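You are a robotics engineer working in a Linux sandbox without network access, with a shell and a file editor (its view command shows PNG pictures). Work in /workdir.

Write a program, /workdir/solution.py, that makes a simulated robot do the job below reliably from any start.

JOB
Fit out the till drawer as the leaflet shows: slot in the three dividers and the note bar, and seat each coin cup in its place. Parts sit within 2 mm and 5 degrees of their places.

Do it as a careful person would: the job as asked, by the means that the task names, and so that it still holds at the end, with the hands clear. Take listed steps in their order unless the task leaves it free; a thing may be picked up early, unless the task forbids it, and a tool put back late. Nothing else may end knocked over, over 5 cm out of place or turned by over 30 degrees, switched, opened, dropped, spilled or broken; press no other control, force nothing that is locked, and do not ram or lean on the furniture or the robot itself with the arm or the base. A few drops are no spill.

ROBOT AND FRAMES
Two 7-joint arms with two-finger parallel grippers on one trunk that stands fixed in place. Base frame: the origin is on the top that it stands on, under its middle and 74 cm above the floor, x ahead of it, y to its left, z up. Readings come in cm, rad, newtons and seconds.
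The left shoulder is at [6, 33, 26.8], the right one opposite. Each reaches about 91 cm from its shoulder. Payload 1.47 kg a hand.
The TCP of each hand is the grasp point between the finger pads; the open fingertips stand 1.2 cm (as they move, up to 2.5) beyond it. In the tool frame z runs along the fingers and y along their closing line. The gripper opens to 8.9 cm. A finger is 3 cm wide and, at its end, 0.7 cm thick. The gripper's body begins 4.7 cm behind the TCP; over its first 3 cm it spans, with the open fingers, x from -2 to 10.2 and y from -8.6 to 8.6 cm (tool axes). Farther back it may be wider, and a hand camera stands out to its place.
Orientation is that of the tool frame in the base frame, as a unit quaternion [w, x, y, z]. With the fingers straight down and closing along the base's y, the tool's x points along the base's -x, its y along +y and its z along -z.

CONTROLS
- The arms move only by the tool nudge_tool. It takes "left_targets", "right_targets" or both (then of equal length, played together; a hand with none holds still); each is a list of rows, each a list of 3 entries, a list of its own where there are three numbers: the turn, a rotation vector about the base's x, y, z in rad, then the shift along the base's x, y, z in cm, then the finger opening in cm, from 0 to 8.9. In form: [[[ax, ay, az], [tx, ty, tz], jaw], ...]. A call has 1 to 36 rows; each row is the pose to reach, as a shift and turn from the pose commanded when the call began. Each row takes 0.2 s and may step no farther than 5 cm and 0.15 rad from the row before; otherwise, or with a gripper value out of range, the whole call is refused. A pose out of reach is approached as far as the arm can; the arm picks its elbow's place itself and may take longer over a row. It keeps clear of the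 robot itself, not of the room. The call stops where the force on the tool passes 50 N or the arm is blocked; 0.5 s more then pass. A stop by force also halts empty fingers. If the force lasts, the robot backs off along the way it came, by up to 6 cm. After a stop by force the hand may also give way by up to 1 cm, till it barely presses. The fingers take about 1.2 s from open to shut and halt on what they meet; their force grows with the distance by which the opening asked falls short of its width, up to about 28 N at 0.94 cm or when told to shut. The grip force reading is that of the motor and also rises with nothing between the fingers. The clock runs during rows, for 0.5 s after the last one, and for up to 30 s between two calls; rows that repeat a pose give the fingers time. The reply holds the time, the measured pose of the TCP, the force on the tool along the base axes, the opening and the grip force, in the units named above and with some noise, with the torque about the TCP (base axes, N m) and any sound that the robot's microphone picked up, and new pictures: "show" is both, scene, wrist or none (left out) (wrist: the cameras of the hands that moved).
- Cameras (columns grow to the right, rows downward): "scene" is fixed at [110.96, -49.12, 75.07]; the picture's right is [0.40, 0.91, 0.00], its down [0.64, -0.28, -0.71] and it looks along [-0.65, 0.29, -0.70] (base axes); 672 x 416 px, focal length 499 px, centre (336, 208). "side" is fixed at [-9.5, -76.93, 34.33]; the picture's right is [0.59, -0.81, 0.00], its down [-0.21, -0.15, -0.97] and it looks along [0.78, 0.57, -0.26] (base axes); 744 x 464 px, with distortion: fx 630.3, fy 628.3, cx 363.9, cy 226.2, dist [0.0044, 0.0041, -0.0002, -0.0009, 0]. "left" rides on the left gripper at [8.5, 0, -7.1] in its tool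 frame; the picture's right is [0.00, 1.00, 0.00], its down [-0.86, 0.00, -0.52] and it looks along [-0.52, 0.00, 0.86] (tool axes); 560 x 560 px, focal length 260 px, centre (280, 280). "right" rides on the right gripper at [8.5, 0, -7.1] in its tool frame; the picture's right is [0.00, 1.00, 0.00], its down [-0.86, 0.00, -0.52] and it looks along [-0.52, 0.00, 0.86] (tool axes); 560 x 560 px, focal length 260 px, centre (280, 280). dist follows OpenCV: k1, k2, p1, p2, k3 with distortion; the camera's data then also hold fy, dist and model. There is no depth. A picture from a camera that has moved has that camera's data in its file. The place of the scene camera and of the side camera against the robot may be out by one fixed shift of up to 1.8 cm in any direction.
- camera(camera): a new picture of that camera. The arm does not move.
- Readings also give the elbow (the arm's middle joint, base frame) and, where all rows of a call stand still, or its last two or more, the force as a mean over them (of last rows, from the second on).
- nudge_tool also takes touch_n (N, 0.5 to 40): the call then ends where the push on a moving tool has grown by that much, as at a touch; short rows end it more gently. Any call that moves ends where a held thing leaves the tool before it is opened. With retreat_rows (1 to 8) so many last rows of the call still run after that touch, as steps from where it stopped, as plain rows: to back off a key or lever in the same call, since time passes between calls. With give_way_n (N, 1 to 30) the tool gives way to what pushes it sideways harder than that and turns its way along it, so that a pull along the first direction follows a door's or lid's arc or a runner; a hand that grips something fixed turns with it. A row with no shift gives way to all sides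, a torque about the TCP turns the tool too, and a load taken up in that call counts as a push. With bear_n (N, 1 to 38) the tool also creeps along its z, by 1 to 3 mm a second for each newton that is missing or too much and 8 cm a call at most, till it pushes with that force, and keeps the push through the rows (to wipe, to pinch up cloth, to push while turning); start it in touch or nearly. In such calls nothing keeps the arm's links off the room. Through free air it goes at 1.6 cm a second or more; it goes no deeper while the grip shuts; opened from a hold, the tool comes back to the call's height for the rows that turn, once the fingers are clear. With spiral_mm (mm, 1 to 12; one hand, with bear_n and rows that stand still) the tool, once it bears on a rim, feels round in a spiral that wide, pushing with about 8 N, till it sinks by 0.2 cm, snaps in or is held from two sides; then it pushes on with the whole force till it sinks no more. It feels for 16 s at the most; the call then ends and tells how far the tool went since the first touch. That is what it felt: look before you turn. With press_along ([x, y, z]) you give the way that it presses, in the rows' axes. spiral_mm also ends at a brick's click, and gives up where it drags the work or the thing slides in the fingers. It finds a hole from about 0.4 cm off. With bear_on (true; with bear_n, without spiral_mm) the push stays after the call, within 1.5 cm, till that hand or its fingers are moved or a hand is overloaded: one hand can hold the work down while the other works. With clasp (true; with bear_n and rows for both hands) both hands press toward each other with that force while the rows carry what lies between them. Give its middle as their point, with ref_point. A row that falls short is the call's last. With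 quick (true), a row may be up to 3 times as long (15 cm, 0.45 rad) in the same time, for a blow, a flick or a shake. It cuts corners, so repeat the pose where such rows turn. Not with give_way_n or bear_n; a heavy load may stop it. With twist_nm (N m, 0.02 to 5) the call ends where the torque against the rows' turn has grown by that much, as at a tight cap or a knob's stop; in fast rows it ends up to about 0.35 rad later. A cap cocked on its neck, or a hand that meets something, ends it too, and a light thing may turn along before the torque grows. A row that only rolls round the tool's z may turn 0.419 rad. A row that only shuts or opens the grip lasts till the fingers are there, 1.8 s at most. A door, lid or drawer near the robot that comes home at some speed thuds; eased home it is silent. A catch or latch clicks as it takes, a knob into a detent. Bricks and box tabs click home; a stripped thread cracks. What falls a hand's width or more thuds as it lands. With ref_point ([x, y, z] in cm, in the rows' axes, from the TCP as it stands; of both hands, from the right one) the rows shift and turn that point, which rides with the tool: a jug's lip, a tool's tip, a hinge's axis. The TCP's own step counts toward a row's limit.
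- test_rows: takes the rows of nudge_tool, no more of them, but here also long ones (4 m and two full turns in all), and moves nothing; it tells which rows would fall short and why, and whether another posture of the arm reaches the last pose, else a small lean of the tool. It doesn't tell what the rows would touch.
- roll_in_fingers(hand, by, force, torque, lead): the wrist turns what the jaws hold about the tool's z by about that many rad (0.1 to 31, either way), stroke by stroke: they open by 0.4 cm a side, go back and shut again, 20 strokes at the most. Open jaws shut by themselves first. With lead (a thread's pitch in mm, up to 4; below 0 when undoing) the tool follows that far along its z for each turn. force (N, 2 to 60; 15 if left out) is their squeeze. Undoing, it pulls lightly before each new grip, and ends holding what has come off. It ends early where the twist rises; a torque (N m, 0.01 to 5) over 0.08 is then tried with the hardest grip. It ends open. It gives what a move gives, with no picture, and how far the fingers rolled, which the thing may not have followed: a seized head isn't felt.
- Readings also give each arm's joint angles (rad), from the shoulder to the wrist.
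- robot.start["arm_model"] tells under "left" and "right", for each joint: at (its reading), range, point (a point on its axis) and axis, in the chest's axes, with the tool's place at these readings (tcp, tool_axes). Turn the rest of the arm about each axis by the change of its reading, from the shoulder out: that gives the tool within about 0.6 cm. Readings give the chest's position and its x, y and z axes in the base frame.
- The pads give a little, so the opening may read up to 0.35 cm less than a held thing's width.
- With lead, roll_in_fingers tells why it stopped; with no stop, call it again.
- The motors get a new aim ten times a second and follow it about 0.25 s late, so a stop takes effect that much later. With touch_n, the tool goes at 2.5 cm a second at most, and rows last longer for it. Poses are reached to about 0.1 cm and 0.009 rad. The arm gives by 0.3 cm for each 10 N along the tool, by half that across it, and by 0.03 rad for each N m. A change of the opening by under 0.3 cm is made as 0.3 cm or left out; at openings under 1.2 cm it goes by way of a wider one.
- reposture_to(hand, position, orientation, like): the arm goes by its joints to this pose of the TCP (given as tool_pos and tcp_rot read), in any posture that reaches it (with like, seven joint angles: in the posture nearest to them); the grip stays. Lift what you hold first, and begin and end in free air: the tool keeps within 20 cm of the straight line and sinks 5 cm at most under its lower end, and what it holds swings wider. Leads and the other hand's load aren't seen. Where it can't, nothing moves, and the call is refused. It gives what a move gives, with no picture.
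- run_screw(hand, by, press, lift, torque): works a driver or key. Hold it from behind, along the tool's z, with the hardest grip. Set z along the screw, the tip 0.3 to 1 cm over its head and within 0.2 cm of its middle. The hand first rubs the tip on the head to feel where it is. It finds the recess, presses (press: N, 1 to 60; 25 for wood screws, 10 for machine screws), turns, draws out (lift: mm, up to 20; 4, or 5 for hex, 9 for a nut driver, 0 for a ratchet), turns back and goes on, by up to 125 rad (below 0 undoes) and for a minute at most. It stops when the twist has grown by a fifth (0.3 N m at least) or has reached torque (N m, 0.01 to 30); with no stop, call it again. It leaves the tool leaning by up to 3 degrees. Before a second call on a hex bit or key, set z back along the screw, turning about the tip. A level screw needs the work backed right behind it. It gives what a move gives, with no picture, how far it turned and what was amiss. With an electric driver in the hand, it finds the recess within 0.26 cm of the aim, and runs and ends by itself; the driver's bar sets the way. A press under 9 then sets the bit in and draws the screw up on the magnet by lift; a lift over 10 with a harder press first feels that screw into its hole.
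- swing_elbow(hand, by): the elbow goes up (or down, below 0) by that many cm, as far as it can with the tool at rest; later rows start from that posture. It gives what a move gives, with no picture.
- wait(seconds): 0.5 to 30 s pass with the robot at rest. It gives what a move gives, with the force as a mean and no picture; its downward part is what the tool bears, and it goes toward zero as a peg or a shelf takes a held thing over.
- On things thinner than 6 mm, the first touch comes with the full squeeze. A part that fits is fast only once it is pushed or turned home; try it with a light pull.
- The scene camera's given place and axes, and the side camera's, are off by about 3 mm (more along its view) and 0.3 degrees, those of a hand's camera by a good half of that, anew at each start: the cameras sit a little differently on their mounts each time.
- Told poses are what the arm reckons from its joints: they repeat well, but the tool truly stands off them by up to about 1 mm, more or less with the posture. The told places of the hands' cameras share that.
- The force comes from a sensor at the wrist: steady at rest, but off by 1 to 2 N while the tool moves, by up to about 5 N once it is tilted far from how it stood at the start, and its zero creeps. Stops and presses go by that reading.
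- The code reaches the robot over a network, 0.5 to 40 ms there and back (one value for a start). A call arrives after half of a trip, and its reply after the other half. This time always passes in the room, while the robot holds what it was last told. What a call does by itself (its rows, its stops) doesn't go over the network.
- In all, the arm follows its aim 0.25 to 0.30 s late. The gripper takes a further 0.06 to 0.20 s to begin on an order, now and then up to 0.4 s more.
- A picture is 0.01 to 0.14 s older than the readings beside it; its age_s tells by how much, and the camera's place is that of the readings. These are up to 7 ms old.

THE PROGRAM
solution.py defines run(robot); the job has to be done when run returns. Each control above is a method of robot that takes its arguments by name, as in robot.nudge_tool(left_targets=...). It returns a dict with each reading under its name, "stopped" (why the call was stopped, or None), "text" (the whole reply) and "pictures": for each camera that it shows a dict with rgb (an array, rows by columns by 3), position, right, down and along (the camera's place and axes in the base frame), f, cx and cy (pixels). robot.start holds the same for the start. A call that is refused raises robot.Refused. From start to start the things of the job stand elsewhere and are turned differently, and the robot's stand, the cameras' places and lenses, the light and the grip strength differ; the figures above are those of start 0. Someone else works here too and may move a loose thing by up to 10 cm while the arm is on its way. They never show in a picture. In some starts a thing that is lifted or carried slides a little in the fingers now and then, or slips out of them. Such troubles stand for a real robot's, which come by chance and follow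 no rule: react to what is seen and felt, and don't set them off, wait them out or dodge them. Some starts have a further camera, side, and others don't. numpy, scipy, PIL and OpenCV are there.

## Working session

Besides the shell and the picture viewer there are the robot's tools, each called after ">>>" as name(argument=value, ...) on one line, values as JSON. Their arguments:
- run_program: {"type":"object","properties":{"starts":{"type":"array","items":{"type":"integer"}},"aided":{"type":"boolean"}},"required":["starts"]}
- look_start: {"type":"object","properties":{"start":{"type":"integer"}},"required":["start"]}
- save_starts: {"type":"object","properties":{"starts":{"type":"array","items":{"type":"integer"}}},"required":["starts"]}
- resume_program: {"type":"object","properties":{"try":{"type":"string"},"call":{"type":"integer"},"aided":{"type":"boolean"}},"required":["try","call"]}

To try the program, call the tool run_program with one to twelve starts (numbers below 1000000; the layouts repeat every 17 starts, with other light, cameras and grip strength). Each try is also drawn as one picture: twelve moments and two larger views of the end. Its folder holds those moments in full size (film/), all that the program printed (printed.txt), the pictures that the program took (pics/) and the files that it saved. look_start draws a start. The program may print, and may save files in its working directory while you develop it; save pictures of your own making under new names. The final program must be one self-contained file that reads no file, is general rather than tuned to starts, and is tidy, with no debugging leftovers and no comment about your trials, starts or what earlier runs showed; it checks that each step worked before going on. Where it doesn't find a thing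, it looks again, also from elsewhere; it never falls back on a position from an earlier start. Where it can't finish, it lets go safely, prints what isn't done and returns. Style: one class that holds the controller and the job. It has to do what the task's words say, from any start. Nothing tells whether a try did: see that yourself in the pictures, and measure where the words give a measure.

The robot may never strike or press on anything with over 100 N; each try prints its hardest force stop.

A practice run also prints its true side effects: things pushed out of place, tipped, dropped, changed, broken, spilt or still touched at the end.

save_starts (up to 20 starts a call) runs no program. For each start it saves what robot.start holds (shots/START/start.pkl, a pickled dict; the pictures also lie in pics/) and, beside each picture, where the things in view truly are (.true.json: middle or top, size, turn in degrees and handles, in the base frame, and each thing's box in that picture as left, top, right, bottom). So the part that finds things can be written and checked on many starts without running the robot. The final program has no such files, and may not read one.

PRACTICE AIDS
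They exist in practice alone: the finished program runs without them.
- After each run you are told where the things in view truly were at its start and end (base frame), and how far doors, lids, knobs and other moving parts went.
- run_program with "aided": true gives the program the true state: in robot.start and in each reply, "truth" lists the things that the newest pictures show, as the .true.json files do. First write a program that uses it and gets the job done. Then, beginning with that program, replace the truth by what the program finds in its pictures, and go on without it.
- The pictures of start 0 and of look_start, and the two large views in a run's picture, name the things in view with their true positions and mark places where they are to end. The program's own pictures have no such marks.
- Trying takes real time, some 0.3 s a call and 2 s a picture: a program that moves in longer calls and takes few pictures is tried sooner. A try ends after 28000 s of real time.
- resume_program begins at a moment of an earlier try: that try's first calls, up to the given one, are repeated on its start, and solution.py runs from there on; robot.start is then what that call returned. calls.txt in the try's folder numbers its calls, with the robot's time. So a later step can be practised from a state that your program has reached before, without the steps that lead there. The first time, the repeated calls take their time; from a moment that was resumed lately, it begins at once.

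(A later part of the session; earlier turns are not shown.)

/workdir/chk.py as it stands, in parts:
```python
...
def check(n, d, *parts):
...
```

View /workdir/runs/040_start139/film.png

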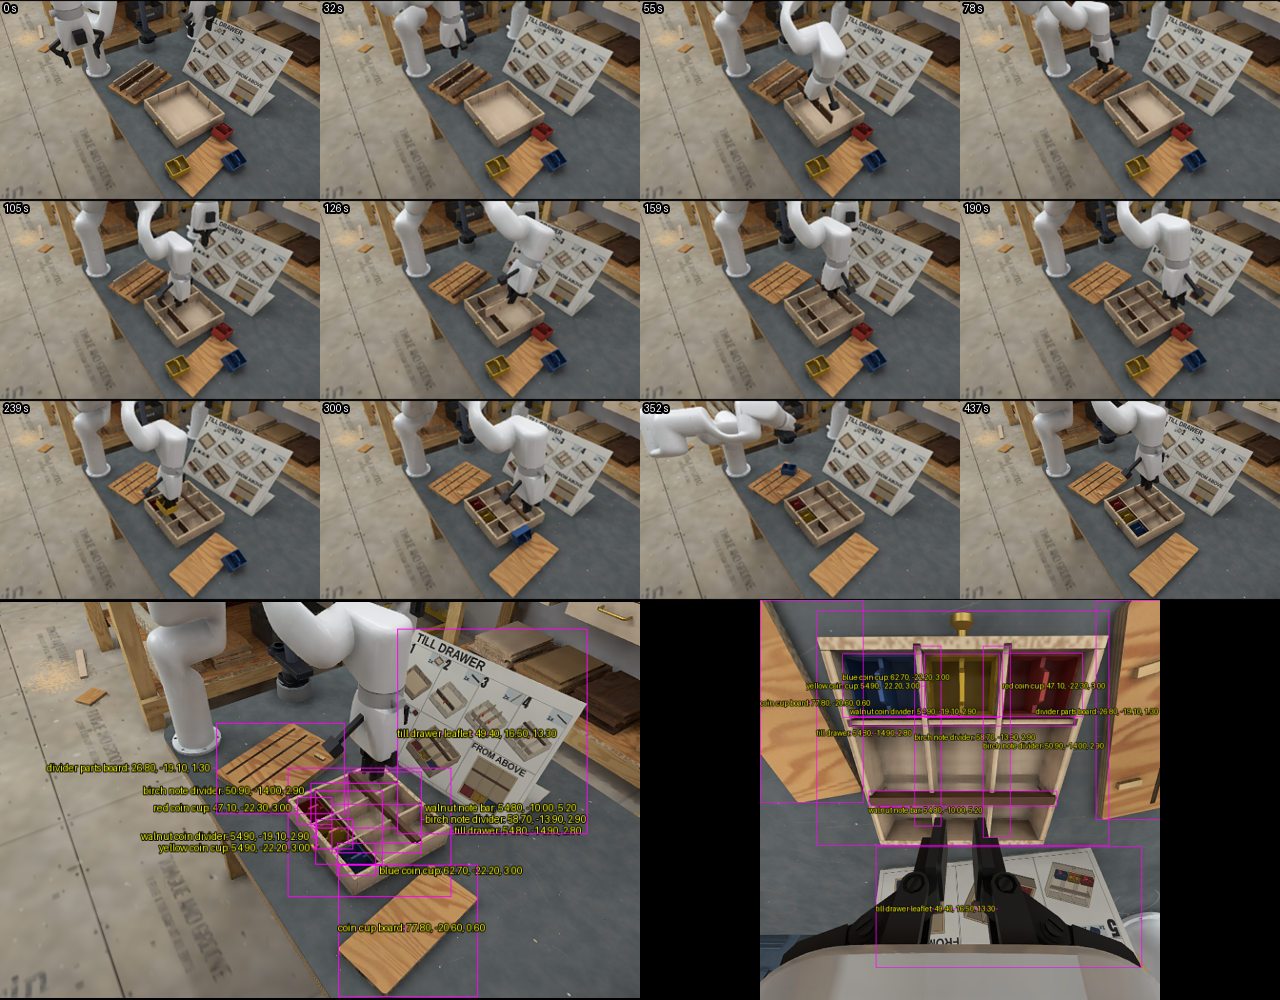

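>>> run_program(starts=[10011,20022,30033,40044,50055,60066,70077,80088,90099,100110,110121,120132], aided=false)

```text
start 10011: the program ran to its end; ended at 327 s after 236 calls; force stops 0; side effects: none; picture: runs/041_start10011/film.png
truly, at the start (base frame, cm): till drawer middle [53.1, -18.9, 2.8], turned -91.0 degrees; walnut coin divider middle [25.8, -24.7, 2.9], turned 92.0 degrees; birch note divider middle [21.5, -24.8, 2.9], turned 92.0 degrees; birch note divider middle [30.1, -24.5, 2.9], turned -88.0 degrees; walnut note bar middle [34.5, -24.3, 3.5], turned 92.0 degrees; red coin cup middle [82.7, -8.2, 3.2], turned -25.0 degrees; yellow coin cup middle [76.9, -34.1, 3.6], turned 119.0 degrees; blue coin cup middle [73.8, -23.5, 3.6], turned 81.0 degrees; till drawer leaflet middle [53.4, 14.6, 13.3], turned -13.0 degrees; divider parts board middle [28.0, -24.6, 1.3], turned 2.0 degrees
truly, at the end (base frame, cm): till drawer middle [53.1, -18.8, 2.8], turned -91.0 degrees; walnut coin divider middle [48.9, -18.7, 2.9], turned -91.0 degrees; birch note divider middle [54.0, -22.7, 2.9], turned -1.0 degrees; birch note divider middle [54.1, -14.9, 2.9], turned -1.0 degrees; walnut note bar middle [58.1, -18.9, 5.2], turned 89.0 degrees; red coin cup middle [45.9, -10.9, 3.0], turned -91.0 degrees; yellow coin cup middle [45.8, -18.7, 3.0], turned 89.0 degrees; blue coin cup middle [45.7, -26.5, 3.0], turned 89.0 degrees; coin cup board middle [77.4, -22.8, 0.6], turned 3.0 degrees; divider parts board middle [28.0, -24.6, 1.3], turned 2.0 degrees; till drawer leaflet middle [53.4, 14.6, 13.3], turned -13.0 degrees

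start 20022: the program ran to its end; ended at 330 s after 232 calls; force stops 0; side effects: none; picture: runs/041_start20022/film.png
truly, at the start (base frame, cm): till drawer middle [53.6, -18.5, 2.8], turned -6.0 degrees; walnut coin divider middle [26.5, -22.0, 2.9], turned 88.0 degrees; birch note divider middle [22.2, -21.8, 2.9], turned 88.0 degrees; birch note divider middle [30.8, -22.1, 2.9], turned -92.0 degrees; walnut note bar middle [35.2, -22.2, 3.5], turned 88.0 degrees; red coin cup middle [83.4, -12.8, 3.6], turned -22.0 degrees; yellow coin cup middle [74.8, -33.5, 3.6], turned 8.0 degrees; blue coin cup middle [82.7, -22.8, 3.6], turned 99.0 degrees; till drawer leaflet middle [45.0, 12.8, 13.3], turned -3.0 degrees; divider parts board middle [28.7, -22.0, 1.3], turned -2.0 degrees
truly, at the end (base frame, cm): till drawer middle [53.6, -18.5, 2.8], turned -6.0 degrees; walnut coin divider middle [53.2, -22.7, 2.9], turned 174.0 degrees; birch note divider middle [57.6, -18.0, 2.9], turned 84.0 degrees; birch note divider middle [49.9, -17.1, 2.9], turned 84.0 degrees; walnut note bar middle [54.2, -13.5, 5.2], turned 174.0 degrees; red coin cup middle [45.1, -24.9, 3.0], turned -6.0 degrees; yellow coin cup middle [52.9, -25.8, 3.0], turned 174.0 degrees; blue coin cup middle [60.6, -26.6, 3.0], turned 174.0 degrees; till drawer leaflet middle [45.0, 12.8, 13.3], turned -3.0 degrees; coin cup board middle [77.8, -20.6, 0.6], turned -6.0 degrees; divider parts board middle [28.4, -22.0, 1.3], turned -2.0 degrees

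start 30033: the program ran to its end; ended at 355 s after 252 calls; force stops 0; side effects: none; picture: runs/041_start30033/film.png
truly, at the start (base frame, cm): till drawer middle [52.9, -17.4, 2.8], turned 1.0 degrees; walnut coin divider middle [26.4, -21.9, 2.9], turned 92.0 degrees; birch note divider middle [22.1, -22.1, 2.9], turned 92.0 degrees; birch note divider middle [30.6, -21.7, 2.9], turned -88.0 degrees; walnut note bar middle [35.0, -21.5, 3.5], turned 92.0 degrees; red coin cup middle [82.8, -10.9, 3.3], turned -15.0 degrees; yellow coin cup middle [70.0, -30.8, 3.3], turned 179.0 degrees; blue coin cup middle [76.4, -20.0, 3.6], turned 3.0 degrees; till drawer leaflet middle [45.2, 14.3, 13.3], turned 4.0 degrees; divider parts board middle [28.5, -21.8, 1.3], turned 2.0 degrees; coin cup board middle [76.4, -20.0, 0.6], turned 3.0 degrees
truly, at the end (base frame, cm): till drawer middle [53.0, -17.4, 2.8], turned 1.0 degrees; walnut coin divider middle [53.1, -21.6, 2.9], turned -179.0 degrees; birch note divider middle [56.9, -16.3, 2.9], turned 91.0 degrees; birch note divider middle [49.1, -16.5, 2.9], turned 91.0 degrees; walnut note bar middle [52.8, -12.4, 5.2], turned -179.0 degrees; red coin cup middle [45.4, -24.9, 3.0], turned -179.0 degrees; yellow coin cup middle [53.2, -24.7, 3.0], turned 1.0 degrees; blue coin cup middle [61.0, -24.5, 3.0], turned -179.0 degrees; coin cup board middle [76.4, -20.0, 0.6], turned 3.0 degrees; till drawer leaflet middle [45.2, 14.3, 13.3], turned 4.0 degrees; divider parts board middle [28.4, -21.8, 1.3], turned 3.0 degrees

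start 40044: the program ran to its end; ended at 356 s after 264 calls; force stops 0; side effects: none; picture: runs/041_start40044/film.png
truly, at the start (base frame, cm): till drawer middle [54.5, -15.7, 2.8], turned 0.0 degrees; walnut coin divider middle [27.7, -20.9, 2.9], turned 84.0 degrees; birch note divider middle [23.4, -20.4, 2.9], turned 84.0 degrees; birch note divider middle [32.0, -21.3, 2.9], turned -96.0 degrees; walnut note bar middle [36.4, -21.8, 3.5], turned 84.0 degrees; red coin cup middle [73.2, -17.0, 3.6], turned -94.0 degrees; yellow coin cup middle [76.2, -33.8, 3.6], turned 167.0 degrees; blue coin cup middle [81.7, -22.0, 3.6], turned -141.0 degrees; till drawer leaflet middle [44.1, 15.8, 13.3], turned 9.0 degrees; divider parts board middle [29.9, -21.1, 1.3], turned -6.0 degrees
truly, at the end (base frame, cm): till drawer middle [54.6, -15.7, 2.8], turned 0.0 degrees; walnut coin divider middle [54.6, -19.8, 2.9], turned 0.0 degrees; birch note divider middle [58.5, -14.7, 2.9], turned 90.0 degrees; birch note divider middle [50.7, -14.6, 2.9], turned 90.0 degrees; walnut note bar middle [54.6, -10.6, 5.2], turned 0.0 degrees; red coin cup middle [46.8, -22.9, 3.0], turned 180.0 degrees; yellow coin cup middle [54.6, -22.9, 3.0], turned 0.0 degrees; blue coin cup middle [62.4, -23.0, 3.0], turned 0.0 degrees; till drawer leaflet middle [44.1, 15.8, 13.3], turned 9.0 degrees; coin cup board middle [77.9, -22.2, 0.6], turned -5.0 degrees; divider parts board middle [30.0, -21.1, 1.3], turned -6.0 degrees
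the yellow cup slipped out of the fingers
the blue cup slipped out of the fingers

start 50055: the program ran to its end; ended at 282 s after 214 calls; force stops 0; side effects: none; picture: runs/041_start50055/film.png
truly, at the start (base frame, cm): till drawer middle [54.9, -17.9, 2.8], turned -1.0 degrees; walnut coin divider middle [25.8, -21.8, 2.9], turned 107.0 degrees; birch note divider middle [21.7, -23.0, 2.9], turned 107.0 degrees; birch note divider middle [29.9, -20.5, 2.9], turned -73.0 degrees; walnut note bar middle [34.1, -19.2, 3.5], turned 107.0 degrees; red coin cup middle [73.7, -11.4, 3.6], turned 4.0 degrees; yellow coin cup middle [75.3, -31.8, 3.6], turned -143.0 degrees; blue coin cup middle [74.8, -20.2, 3.6], turned -77.0 degrees; till drawer leaflet middle [52.8, 16.2, 13.3], turned 6.0 degrees; divider parts board middle [27.9, -21.1, 1.3], turned 17.0 degrees
truly, at the end (base frame, cm): till drawer middle [54.9, -17.9, 2.8], turned -1.0 degrees; walnut coin divider middle [54.8, -22.1, 2.9], turned 179.0 degrees; birch note divider middle [58.9, -17.0, 2.9], turned 89.0 degrees; birch note divider middle [51.1, -16.8, 2.9], turned 89.0 degrees; walnut note bar middle [55.0, -12.9, 5.2], turned 179.0 degrees; red coin cup middle [47.0, -25.0, 3.0], turned 179.0 degrees; yellow coin cup middle [54.8, -25.2, 3.0], turned -1.0 degrees; blue coin cup middle [62.6, -25.4, 3.0], turned 179.0 degrees; coin cup board middle [77.7, -22.1, 0.6], turned 5.0 degrees; divider parts board middle [27.6, -21.2, 1.3], turned 17.0 degrees; till drawer leaflet middle [52.8, 16.2, 13.3], turned 6.0 degrees

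start 60066: the program ran to its end; ended at 278 s after 213 calls; force stops 0; side effects: none; picture: runs/041_start60066/film.png
truly, at the start (base frame, cm): till drawer middle [55.8, -15.8, 2.8], turned 1.0 degrees; walnut coin divider middle [27.4, -20.3, 2.9], turned 87.0 degrees; birch note divider middle [23.1, -20.1, 2.9], turned 87.0 degrees; birch note divider middle [31.7, -20.6, 2.9], turned -93.0 degrees; walnut note bar middle [36.1, -20.8, 3.5], turned 87.0 degrees; red coin cup middle [75.5, -11.0, 3.6], turned -102.0 degrees; yellow coin cup middle [77.2, -34.4, 3.6], turned 98.0 degrees; blue coin cup middle [75.1, -23.0, 3.6], turned 83.0 degrees; till drawer leaflet middle [49.3, 14.5, 13.3], turned -2.0 degrees; divider parts board middle [29.6, -20.5, 1.3], turned -3.0 degrees
truly, at the end (base frame, cm): till drawer middle [55.9, -15.8, 2.8], turned 1.0 degrees; walnut coin divider middle [56.0, -20.0, 2.9], turned -179.0 degrees; birch note divider middle [52.0, -14.8, 2.9], turned 91.0 degrees; birch note divider middle [59.8, -14.7, 2.9], turned 91.0 degrees; walnut note bar middle [55.8, -10.8, 5.2], turned 1.0 degrees; red coin cup middle [48.2, -23.2, 3.0], turned -179.0 degrees; yellow coin cup middle [56.1, -23.1, 3.0], turned 1.0 degrees; blue coin cup middle [63.8, -22.9, 3.0], turned 1.0 degrees; coin cup board middle [76.7, -23.5, 0.6], turned 0.0 degrees; divider parts board middle [29.5, -20.4, 1.3], turned -3.0 degrees; till drawer leaflet middle [49.3, 14.5, 13.3], turned -2.0 degrees

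start 70077: the program ran to its end; ended at 395 s after 265 calls; force stops 0; side effects: none; picture: runs/041_start70077/film.png
truly, at the start (base frame, cm): till drawer middle [54.8, -15.0, 2.8], turned 0.0 degrees; walnut coin divider middle [24.9, -19.7, 2.9], turned 107.0 degrees; birch note divider middle [20.8, -21.0, 2.9], turned 107.0 degrees; birch note divider middle [29.0, -18.5, 2.9], turned -73.0 degrees; walnut note bar middle [33.2, -17.2, 3.5], turned 107.0 degrees; red coin cup middle [71.9, -7.1, 3.3], turned -80.0 degrees; yellow coin cup middle [75.1, -31.1, 3.6], turned 85.0 degrees; blue coin cup middle [83.7, -12.5, 3.2], turned 88.0 degrees; till drawer leaflet middle [49.4, 16.6, 13.3], turned 9.0 degrees; divider parts board middle [27.0, -19.1, 1.3], turned 17.0 degrees
truly, at the end (base frame, cm): till drawer middle [54.9, -15.0, 2.8], turned 0.0 degrees; walnut coin divider middle [54.9, -19.2, 2.9], turned 0.0 degrees; birch note divider middle [58.8, -14.0, 2.9], turned 91.0 degrees; birch note divider middle [51.0, -14.0, 2.9], turned 91.0 degrees; walnut note bar middle [54.9, -10.0, 5.2], turned -180.0 degrees; red coin cup middle [47.2, -22.3, 3.0], turned 1.0 degrees; yellow coin cup middle [55.0, -22.2, 3.0], turned -179.0 degrees; blue coin cup middle [62.8, -22.2, 3.0], turned -180.0 degrees; coin cup board middle [77.8, -20.6, 0.6], turned 11.0 degrees; till drawer leaflet middle [49.4, 16.6, 13.3], turned 9.0 degrees; divider parts board middle [27.0, -19.1, 1.3], turned 17.0 degrees
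the red cup is not where it was

start 80088: the program ran to its end; ended at 312 s after 229 calls; force stops 0; side effects: none; picture: runs/041_start80088/film.png
truly, at the start (base frame, cm): till drawer middle [54.5, -15.0, 2.8], turned 0.0 degrees; walnut coin divider middle [27.0, -23.1, 2.9], turned 98.0 degrees; birch note divider middle [22.8, -23.7, 2.9], turned 98.0 degrees; birch note divider middle [31.3, -22.5, 2.9], turned -82.0 degrees; walnut note bar middle [35.7, -21.9, 3.5], turned 98.0 degrees; red coin cup middle [79.1, -9.2, 3.6], turned -167.0 degrees; yellow coin cup middle [77.1, -37.3, 3.1], turned 9.0 degrees; blue coin cup middle [73.3, -22.5, 3.6], turned -21.0 degrees; till drawer leaflet middle [59.0, 14.1, 13.3], turned -10.0 degrees; divider parts board middle [29.2, -22.8, 1.3], turned 8.0 degrees
truly, at the end (base frame, cm): till drawer middle [54.5, -15.0, 2.8], turned 0.0 degrees; walnut coin divider middle [54.5, -19.2, 2.9], turned 180.0 degrees; birch note divider middle [58.5, -14.0, 2.9], turned 90.0 degrees; birch note divider middle [50.7, -13.9, 2.9], turned 90.0 degrees; walnut note bar middle [54.6, -10.0, 5.2], turned 180.0 degrees; red coin cup middle [46.8, -22.2, 3.0], turned -1.0 degrees; yellow coin cup middle [54.6, -22.2, 3.0], turned 0.0 degrees; blue coin cup middle [62.3, -22.3, 3.0], turned 0.0 degrees; coin cup board middle [76.6, -22.1, 0.6], turned 6.0 degrees; till drawer leaflet middle [59.0, 14.1, 13.3], turned -10.0 degrees; divider parts board middle [29.2, -22.8, 1.3], turned 8.0 degrees

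start 90099: the program ran to its end; ended at 340 s after 251 calls; force stops 0; side effects: none; picture: runs/041_start90099/film.png
truly, at the start (base frame, cm): till drawer middle [53.9, -23.3, 2.8], turned -174.0 degrees; walnut coin divider middle [26.4, -21.8, 2.9], turned 91.0 degrees; birch note divider middle [22.1, -21.9, 2.9], turned 91.0 degrees; birch note divider middle [30.7, -21.8, 2.9], turned -89.0 degrees; walnut note bar middle [35.1, -21.7, 3.5], turned 91.0 degrees; red coin cup middle [73.6, -11.0, 3.6], turned 157.0 degrees; yellow coin cup middle [78.3, -33.4, 3.6], turned -40.0 degrees; blue coin cup middle [73.2, -23.5, 3.6], turned -113.0 degrees; till drawer leaflet middle [44.1, 16.5, 13.3], turned 6.0 degrees; divider parts board middle [28.6, -21.8, 1.3], turned 1.0 degrees
truly, at the end (base frame, cm): till drawer middle [53.9, -23.3, 2.8], turned -175.0 degrees; walnut coin divider middle [53.5, -19.1, 2.9], turned -175.0 degrees; birch note divider middle [50.1, -24.6, 2.9], turned -85.0 degrees; birch note divider middle [57.9, -23.9, 2.9], turned -85.0 degrees; walnut note bar middle [54.5, -28.3, 5.2], turned -175.0 degrees; red coin cup middle [61.0, -15.2, 3.0], turned 5.0 degrees; yellow coin cup middle [53.3, -16.1, 3.0], turned 5.0 degrees; blue coin cup middle [45.5, -16.7, 3.0], turned -175.0 degrees; coin cup board middle [76.1, -22.3, 0.6], turned 3.0 degrees; till drawer leaflet middle [44.1, 16.5, 13.3], turned 6.0 degrees; divider parts board middle [28.6, -21.8, 1.3], turned 1.0 degrees
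the red cup slipped out of the fingers

start 100110: the program ran to its end; ended at 607 s after 361 calls; force stops 0; side effects: none; picture: runs/041_start100110/film.png
truly, at the start (base frame, cm): till drawer middle [54.5, -15.0, 2.8], turned 0.0 degrees; walnut coin divider middle [27.2, -22.6, 2.9], turned 96.0 degrees; birch note divider middle [23.0, -23.0, 2.9], turned 96.0 degrees; birch note divider middle [31.5, -22.1, 2.9], turned -84.0 degrees; walnut note bar middle [35.9, -21.7, 3.5], turned 96.0 degrees; red coin cup middle [80.9, -10.6, 3.6], turned 106.0 degrees; yellow coin cup middle [70.4, -36.8, 3.3], turned 40.0 degrees; blue coin cup middle [82.0, -20.8, 3.6], turned -159.0 degrees; till drawer leaflet middle [58.9, 16.4, 13.3], turned -9.0 degrees; divider parts board middle [29.4, -22.3, 1.3], turned 6.0 degrees
truly, at the end (base frame, cm): till drawer middle [54.6, -15.0, 2.8], turned 0.0 degrees; walnut coin divider middle [54.6, -19.2, 2.9], turned 0.0 degrees; birch note divider middle [58.5, -14.0, 2.9], turned 90.0 degrees; birch note divider middle [50.7, -14.0, 2.9], turned 90.0 degrees; walnut note bar middle [54.5, -10.0, 5.2], turned -180.0 degrees; red coin cup middle [46.8, -22.3, 3.0], turned 0.0 degrees; yellow coin cup middle [54.6, -22.3, 3.0], turned 0.0 degrees; blue coin cup middle [62.4, -22.3, 3.0], turned 0.0 degrees; divider parts board middle [29.4, -22.4, 1.3], turned 6.0 degrees; coin cup board middle [77.4, -23.2, 0.6], turned -4.0 degrees; till drawer leaflet middle [58.9, 16.4, 13.3], turned -9.0 degrees; counter door blank middle [36.5, -5.8, -20.1], turned 0.0 degrees; cabinet bottom panel middle [72.5, -5.8, -20.1], turned 0.0 degrees
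the coin divider slipped out of the fingers
the first note divider slipped out of the fingers

start 110121: the program ran to its end; ended at 329 s after 234 calls; force stops 0; side effects: none; picture: runs/041_start110121/film.png
truly, at the start (base frame, cm): till drawer middle [54.8, -14.5, 2.8], turned -177.0 degrees; walnut coin divider middle [26.3, -22.5, 2.9], turned 85.0 degrees; birch note divider middle [22.0, -22.2, 2.9], turned 85.0 degrees; birch note divider middle [30.6, -22.9, 2.9], turned -95.0 degrees; walnut note bar middle [35.0, -23.2, 3.5], turned 85.0 degrees; red coin cup middle [82.8, -14.5, 3.6], turned -164.0 degrees; yellow coin cup middle [75.5, -35.8, 3.6], turned 128.0 degrees; blue coin cup middle [74.3, -24.8, 3.6], turned -66.0 degrees; coin cup board middle [77.6, -22.7, 0.6], turned 0.0 degrees; till drawer leaflet middle [51.5, 13.8, 13.3], turned -7.0 degrees; divider parts board middle [28.5, -22.7, 1.3], turned -5.0 degrees
truly, at the end (base frame, cm): till drawer middle [54.7, -14.4, 2.8], turned -177.0 degrees; walnut coin divider middle [54.5, -10.3, 2.9], turned 3.0 degrees; birch note divider middle [50.9, -15.7, 2.9], turned -87.0 degrees; birch note divider middle [58.7, -15.2, 2.9], turned -87.0 degrees; walnut note bar middle [55.1, -19.4, 5.2], turned -176.0 degrees; red coin cup middle [62.1, -6.7, 3.0], turned 3.0 degrees; yellow coin cup middle [54.4, -7.1, 3.0], turned -177.0 degrees; blue coin cup middle [46.5, -7.7, 3.0], turned 4.0 degrees; till drawer leaflet middle [51.5, 13.8, 13.3], turned -7.0 degrees; coin cup board middle [77.6, -22.7, 0.6], turned 0.0 degrees; divider parts board middle [28.4, -22.7, 1.3], turned -4.0 degrees

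start 120132: the program ran to its end; ended at 353 s after 257 calls; force stops 0; side effects: none; picture: runs/041_start120132/film.png
truly, at the start (base frame, cm): till drawer middle [55.9, -15.5, 2.8], turned -3.0 degrees; walnut coin divider middle [27.2, -21.0, 2.9], turned 82.0 degrees; birch note divider middle [23.0, -20.4, 2.9], turned 82.0 degrees; birch note divider middle [31.5, -21.6, 2.9], turned -98.0 degrees; walnut note bar middle [35.8, -22.3, 3.5], turned 82.0 degrees; red coin cup middle [83.7, -11.9, 3.1], turned 96.0 degrees; yellow coin cup middle [71.3, -35.9, 3.2], turned -161.0 degrees; blue coin cup middle [80.3, -22.1, 3.6], turned -137.0 degrees; coin cup board middle [77.2, -22.1, 0.6], turned 5.0 degrees; till drawer leaflet middle [43.5, 17.4, 13.3], turned 7.0 degrees; divider parts board middle [29.4, -21.3, 1.3], turned -8.0 degrees
truly, at the end (base frame, cm): till drawer middle [55.9, -15.5, 2.8], turned -3.0 degrees; walnut coin divider middle [55.7, -19.7, 2.9], turned -3.0 degrees; birch note divider middle [52.1, -14.3, 2.9], turned 87.0 degrees; birch note divider middle [59.8, -14.7, 2.9], turned 87.0 degrees; walnut note bar middle [56.1, -10.5, 5.2], turned -3.0 degrees; red coin cup middle [47.7, -22.4, 3.0], turned 177.0 degrees; yellow coin cup middle [55.5, -22.8, 3.0], turned -3.0 degrees; blue coin cup middle [63.3, -23.2, 3.0], turned 177.0 degrees; coin cup board middle [77.2, -22.1, 0.6], turned 6.0 degrees; till drawer leaflet middle [43.5, 17.4, 13.3], turned 7.0 degrees; divider parts board middle [29.4, -21.3, 1.3], turned -8.0 degrees
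the fingers met something on the way to the red cup
```

```bash
cd /workdir; cmp solution.py final_039.py && echo same
python - <<'E'
from chk import check
check(10011,(53.1,-18.8,-91),(48.9,-18.7,2.9,-91),(54,-22.7,2.9,-1),(54.1,-14.9,2.9,-1),(58.1,-18.9,5.2,89),(45.9,-10.9,3,-91),(45.8,-18.7,3,89),(45.7,-26.5,3,89))
check(20022,(53.6,-18.5,-6),(53.2,-22.7,2.9,174),(57.6,-18,2.9,84),(49.9,-17.1,2.9,84),(54.2,-13.5,5.2,174),(45.1,-24.9,3,-6),(52.9,-25.8,3,174),(60.6,-26.6,3,174))
check(30033,(53,-17.4,1),(53.1,-21.6,2.9,-179),(56.9,-16.3,2.9,91),(49.1,-16.5,2.9,91),(52.8,-12.4,5.2,-179),(45.4,-24.9,3,-179),(53.2,-24.7,3,1),(61,-24.5,3,-179))
check(40044,(54.6,-15.7,0),(54.6,-19.8,2.9,0),(58.5,-14.7,2.9,90),(50.7,-14.6,2.9,90),(54.6,-10.6,5.2,0),(46.8,-22.9,3,180),(54.6,-22.9,3,0),(62.4,-23,3,0))
check(50055,(54.9,-17.9,-1),(54.8,-22.1,2.9,179),(58.9,-17,2.9,89),(51.1,-16.8,2.9,89),(55,-12.9,5.2,179),(47,-25,3,179),(54.8,-25.2,3,-1),(62.6,-25.4,3,179))
check(60066,(55.9,-15.8,1),(56,-20,2.9,-179),(52,-14.8,2.9,91),(59.8,-14.7,2.9,91),(55.8,-10.8,5.2,1),(48.2,-23.2,3,-179),(56.1,-23.1,3,1),(63.8,-22.9,3,1))
check(70077,(54.9,-15,0),(54.9,-19.2,2.9,0),(58.8,-14,2.9,91),(51,-14,2.9,91),(54.9,-10,5.2,-180),(47.2,-22.3,3,1),(55,-22.2,3,-179),(62.8,-22.2,3,-180))
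check(80088,(54.5,-15,0),(54.5,-19.2,2.9,180),(58.5,-14,2.9,90),(50.7,-13.9,2.9,90),(54.6,-10,5.2,180),(46.8,-22.2,3,-1),(54.6,-22.2,3,0),(62.3,-22.3,3,0))
check(90099,(53.9,-23.3,-175),(53.5,-19.1,2.9,-175),(50.1,-24.6,2.9,-85),(57.9,-23.9,2.9,-85),(54.5,-28.3,5.2,-175),(61,-15.2,3,5),(53.3,-16.1,3,5),(45.5,-16.7,3,-175))
check(100110,(54.6,-15,0),(54.6,-19.2,2.9,0),(58.5,-14,2.9,90),(50.7,-14,2.9,90),(54.5,-10,5.2,-180),(46.8,-22.3,3,0),(54.6,-22.3,3,0),(62.4,-22.3,3,0))
check(110121,(54.7,-14.4,-177),(54.5,-10.3,2.9,3),(50.9,-15.7,2.9,-87),(58.7,-15.2,2.9,-87),(55.1,-19.4,5.2,-176),(62.1,-6.7,3,3),(54.4,-7.1,3,-177),(46.5,-7.7,3,4))
check(120132,(55.9,-15.5,-3),(55.7,-19.7,2.9,-3),(52.1,-14.3,2.9,87),(59.8,-14.7,2.9,87),(56.1,-10.5,5.2,-3),(47.7,-22.4,3,177),(55.5,-22.8,3,-3),(63.3,-23.2,3,177))
E
for d in runs/039_* runs/040_* runs/041_*; do [ -s $d/printed.txt ] && echo "$d: $(tr '\n' ';' < $d/printed.txt)"; done
echo; for d in runs/039_* runs/040_* runs/041_*; do [ -f $d/solution.py ] && cmp -s $d/solution.py solution.py && echo -n "="; done; echo; cat runs/039_*/printed.txt runs/040_*/printed.txt runs/041_*/printed.txt | grep -c slipped
```

```text
same
10011 mm [0.6 0.6 0.9 0.1 0.5 0.3 0.5] deg 0.0
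20022 mm [0.7 1.  0.9 0.8 0.5 0.7 0.3] deg 0.0
30033 mm [0.6 0.6 0.6 1.1 1.  0.7 1. ] deg 0.0
40044 mm [1.1 0.5 1.1 1.  1.  1.  0. ] deg 0.0
50055 mm [0.6 1.  1.  0.1 0.7 0.3 0.7] deg 0.0
60066 mm [0.6 0.9 0.6 0.1 0.5 0.7 0.7] deg 0.0
70077 mm [0.5 0.5 0.5 0.  1.  1.4 1.4] deg 1.0
80088 mm [0.5 1.1 1.5 1.  1.4 1.4 0. ] deg 1.0
90099 mm [0.6 0.6 0.8 1.7 1.5 0.8 0.1] deg 0.0
100110 mm [0.5 0.5 0.5 1.  0.  0.  0. ] deg 0.0
110121 mm [1.1 1.2 0.7 1.4 0.1 0.8 1.8] deg 1.0
120132 mm [0.5 0.7 0.7 0.6 0.3 0.2 0.1] deg 0.0
runs/039_start128: the blue cup is not where it was;
runs/039_start129: the coin divider slipped out of the fingers;the second note divider slipped out of the fingers;the blue cup slipped out of the fingers;
runs/040_start139: the blue cup slipped out of the fingers;the blue cup slipped out of the fingers;
runs/040_start141: the red cup slipped out of the fingers;
runs/040_start8007: the blue cup is not where it was;
runs/041_start100110: the coin divider slipped out of the fingers;the first note divider slipped out of the fingers;
runs/041_start120132: the fingers met something on the way to the red cup;
runs/041_start40044: the yellow cup slipped out of the fingers;the blue cup slipped out of the fingers;
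runs/041_start70077: the red cup is not where it was;
runs/041_start90099: the red cup slipped out of the fingers;

===================================
11
```

View /workdir/runs/041_start100110/film.png

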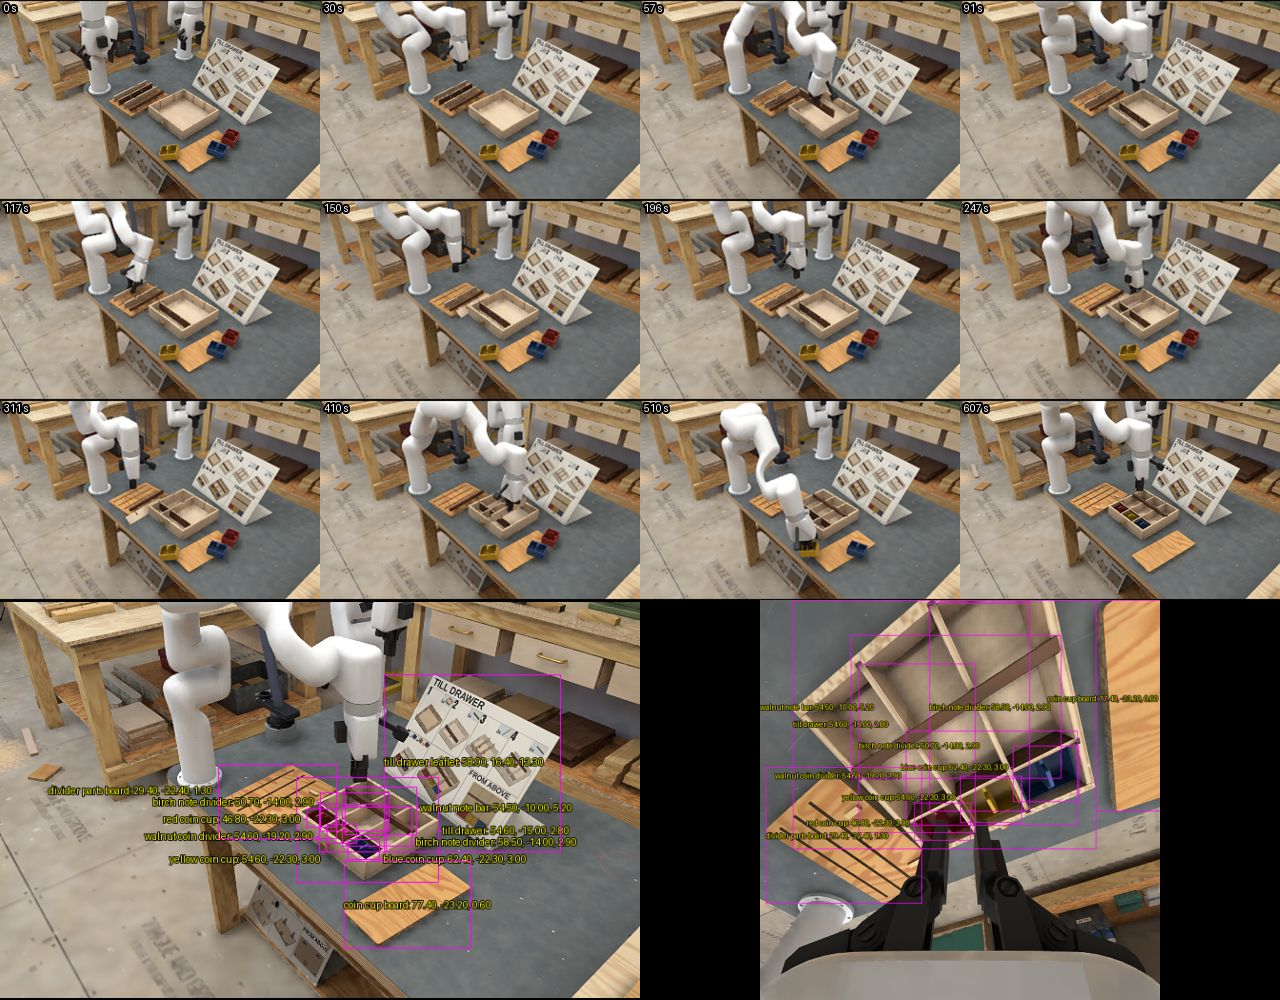

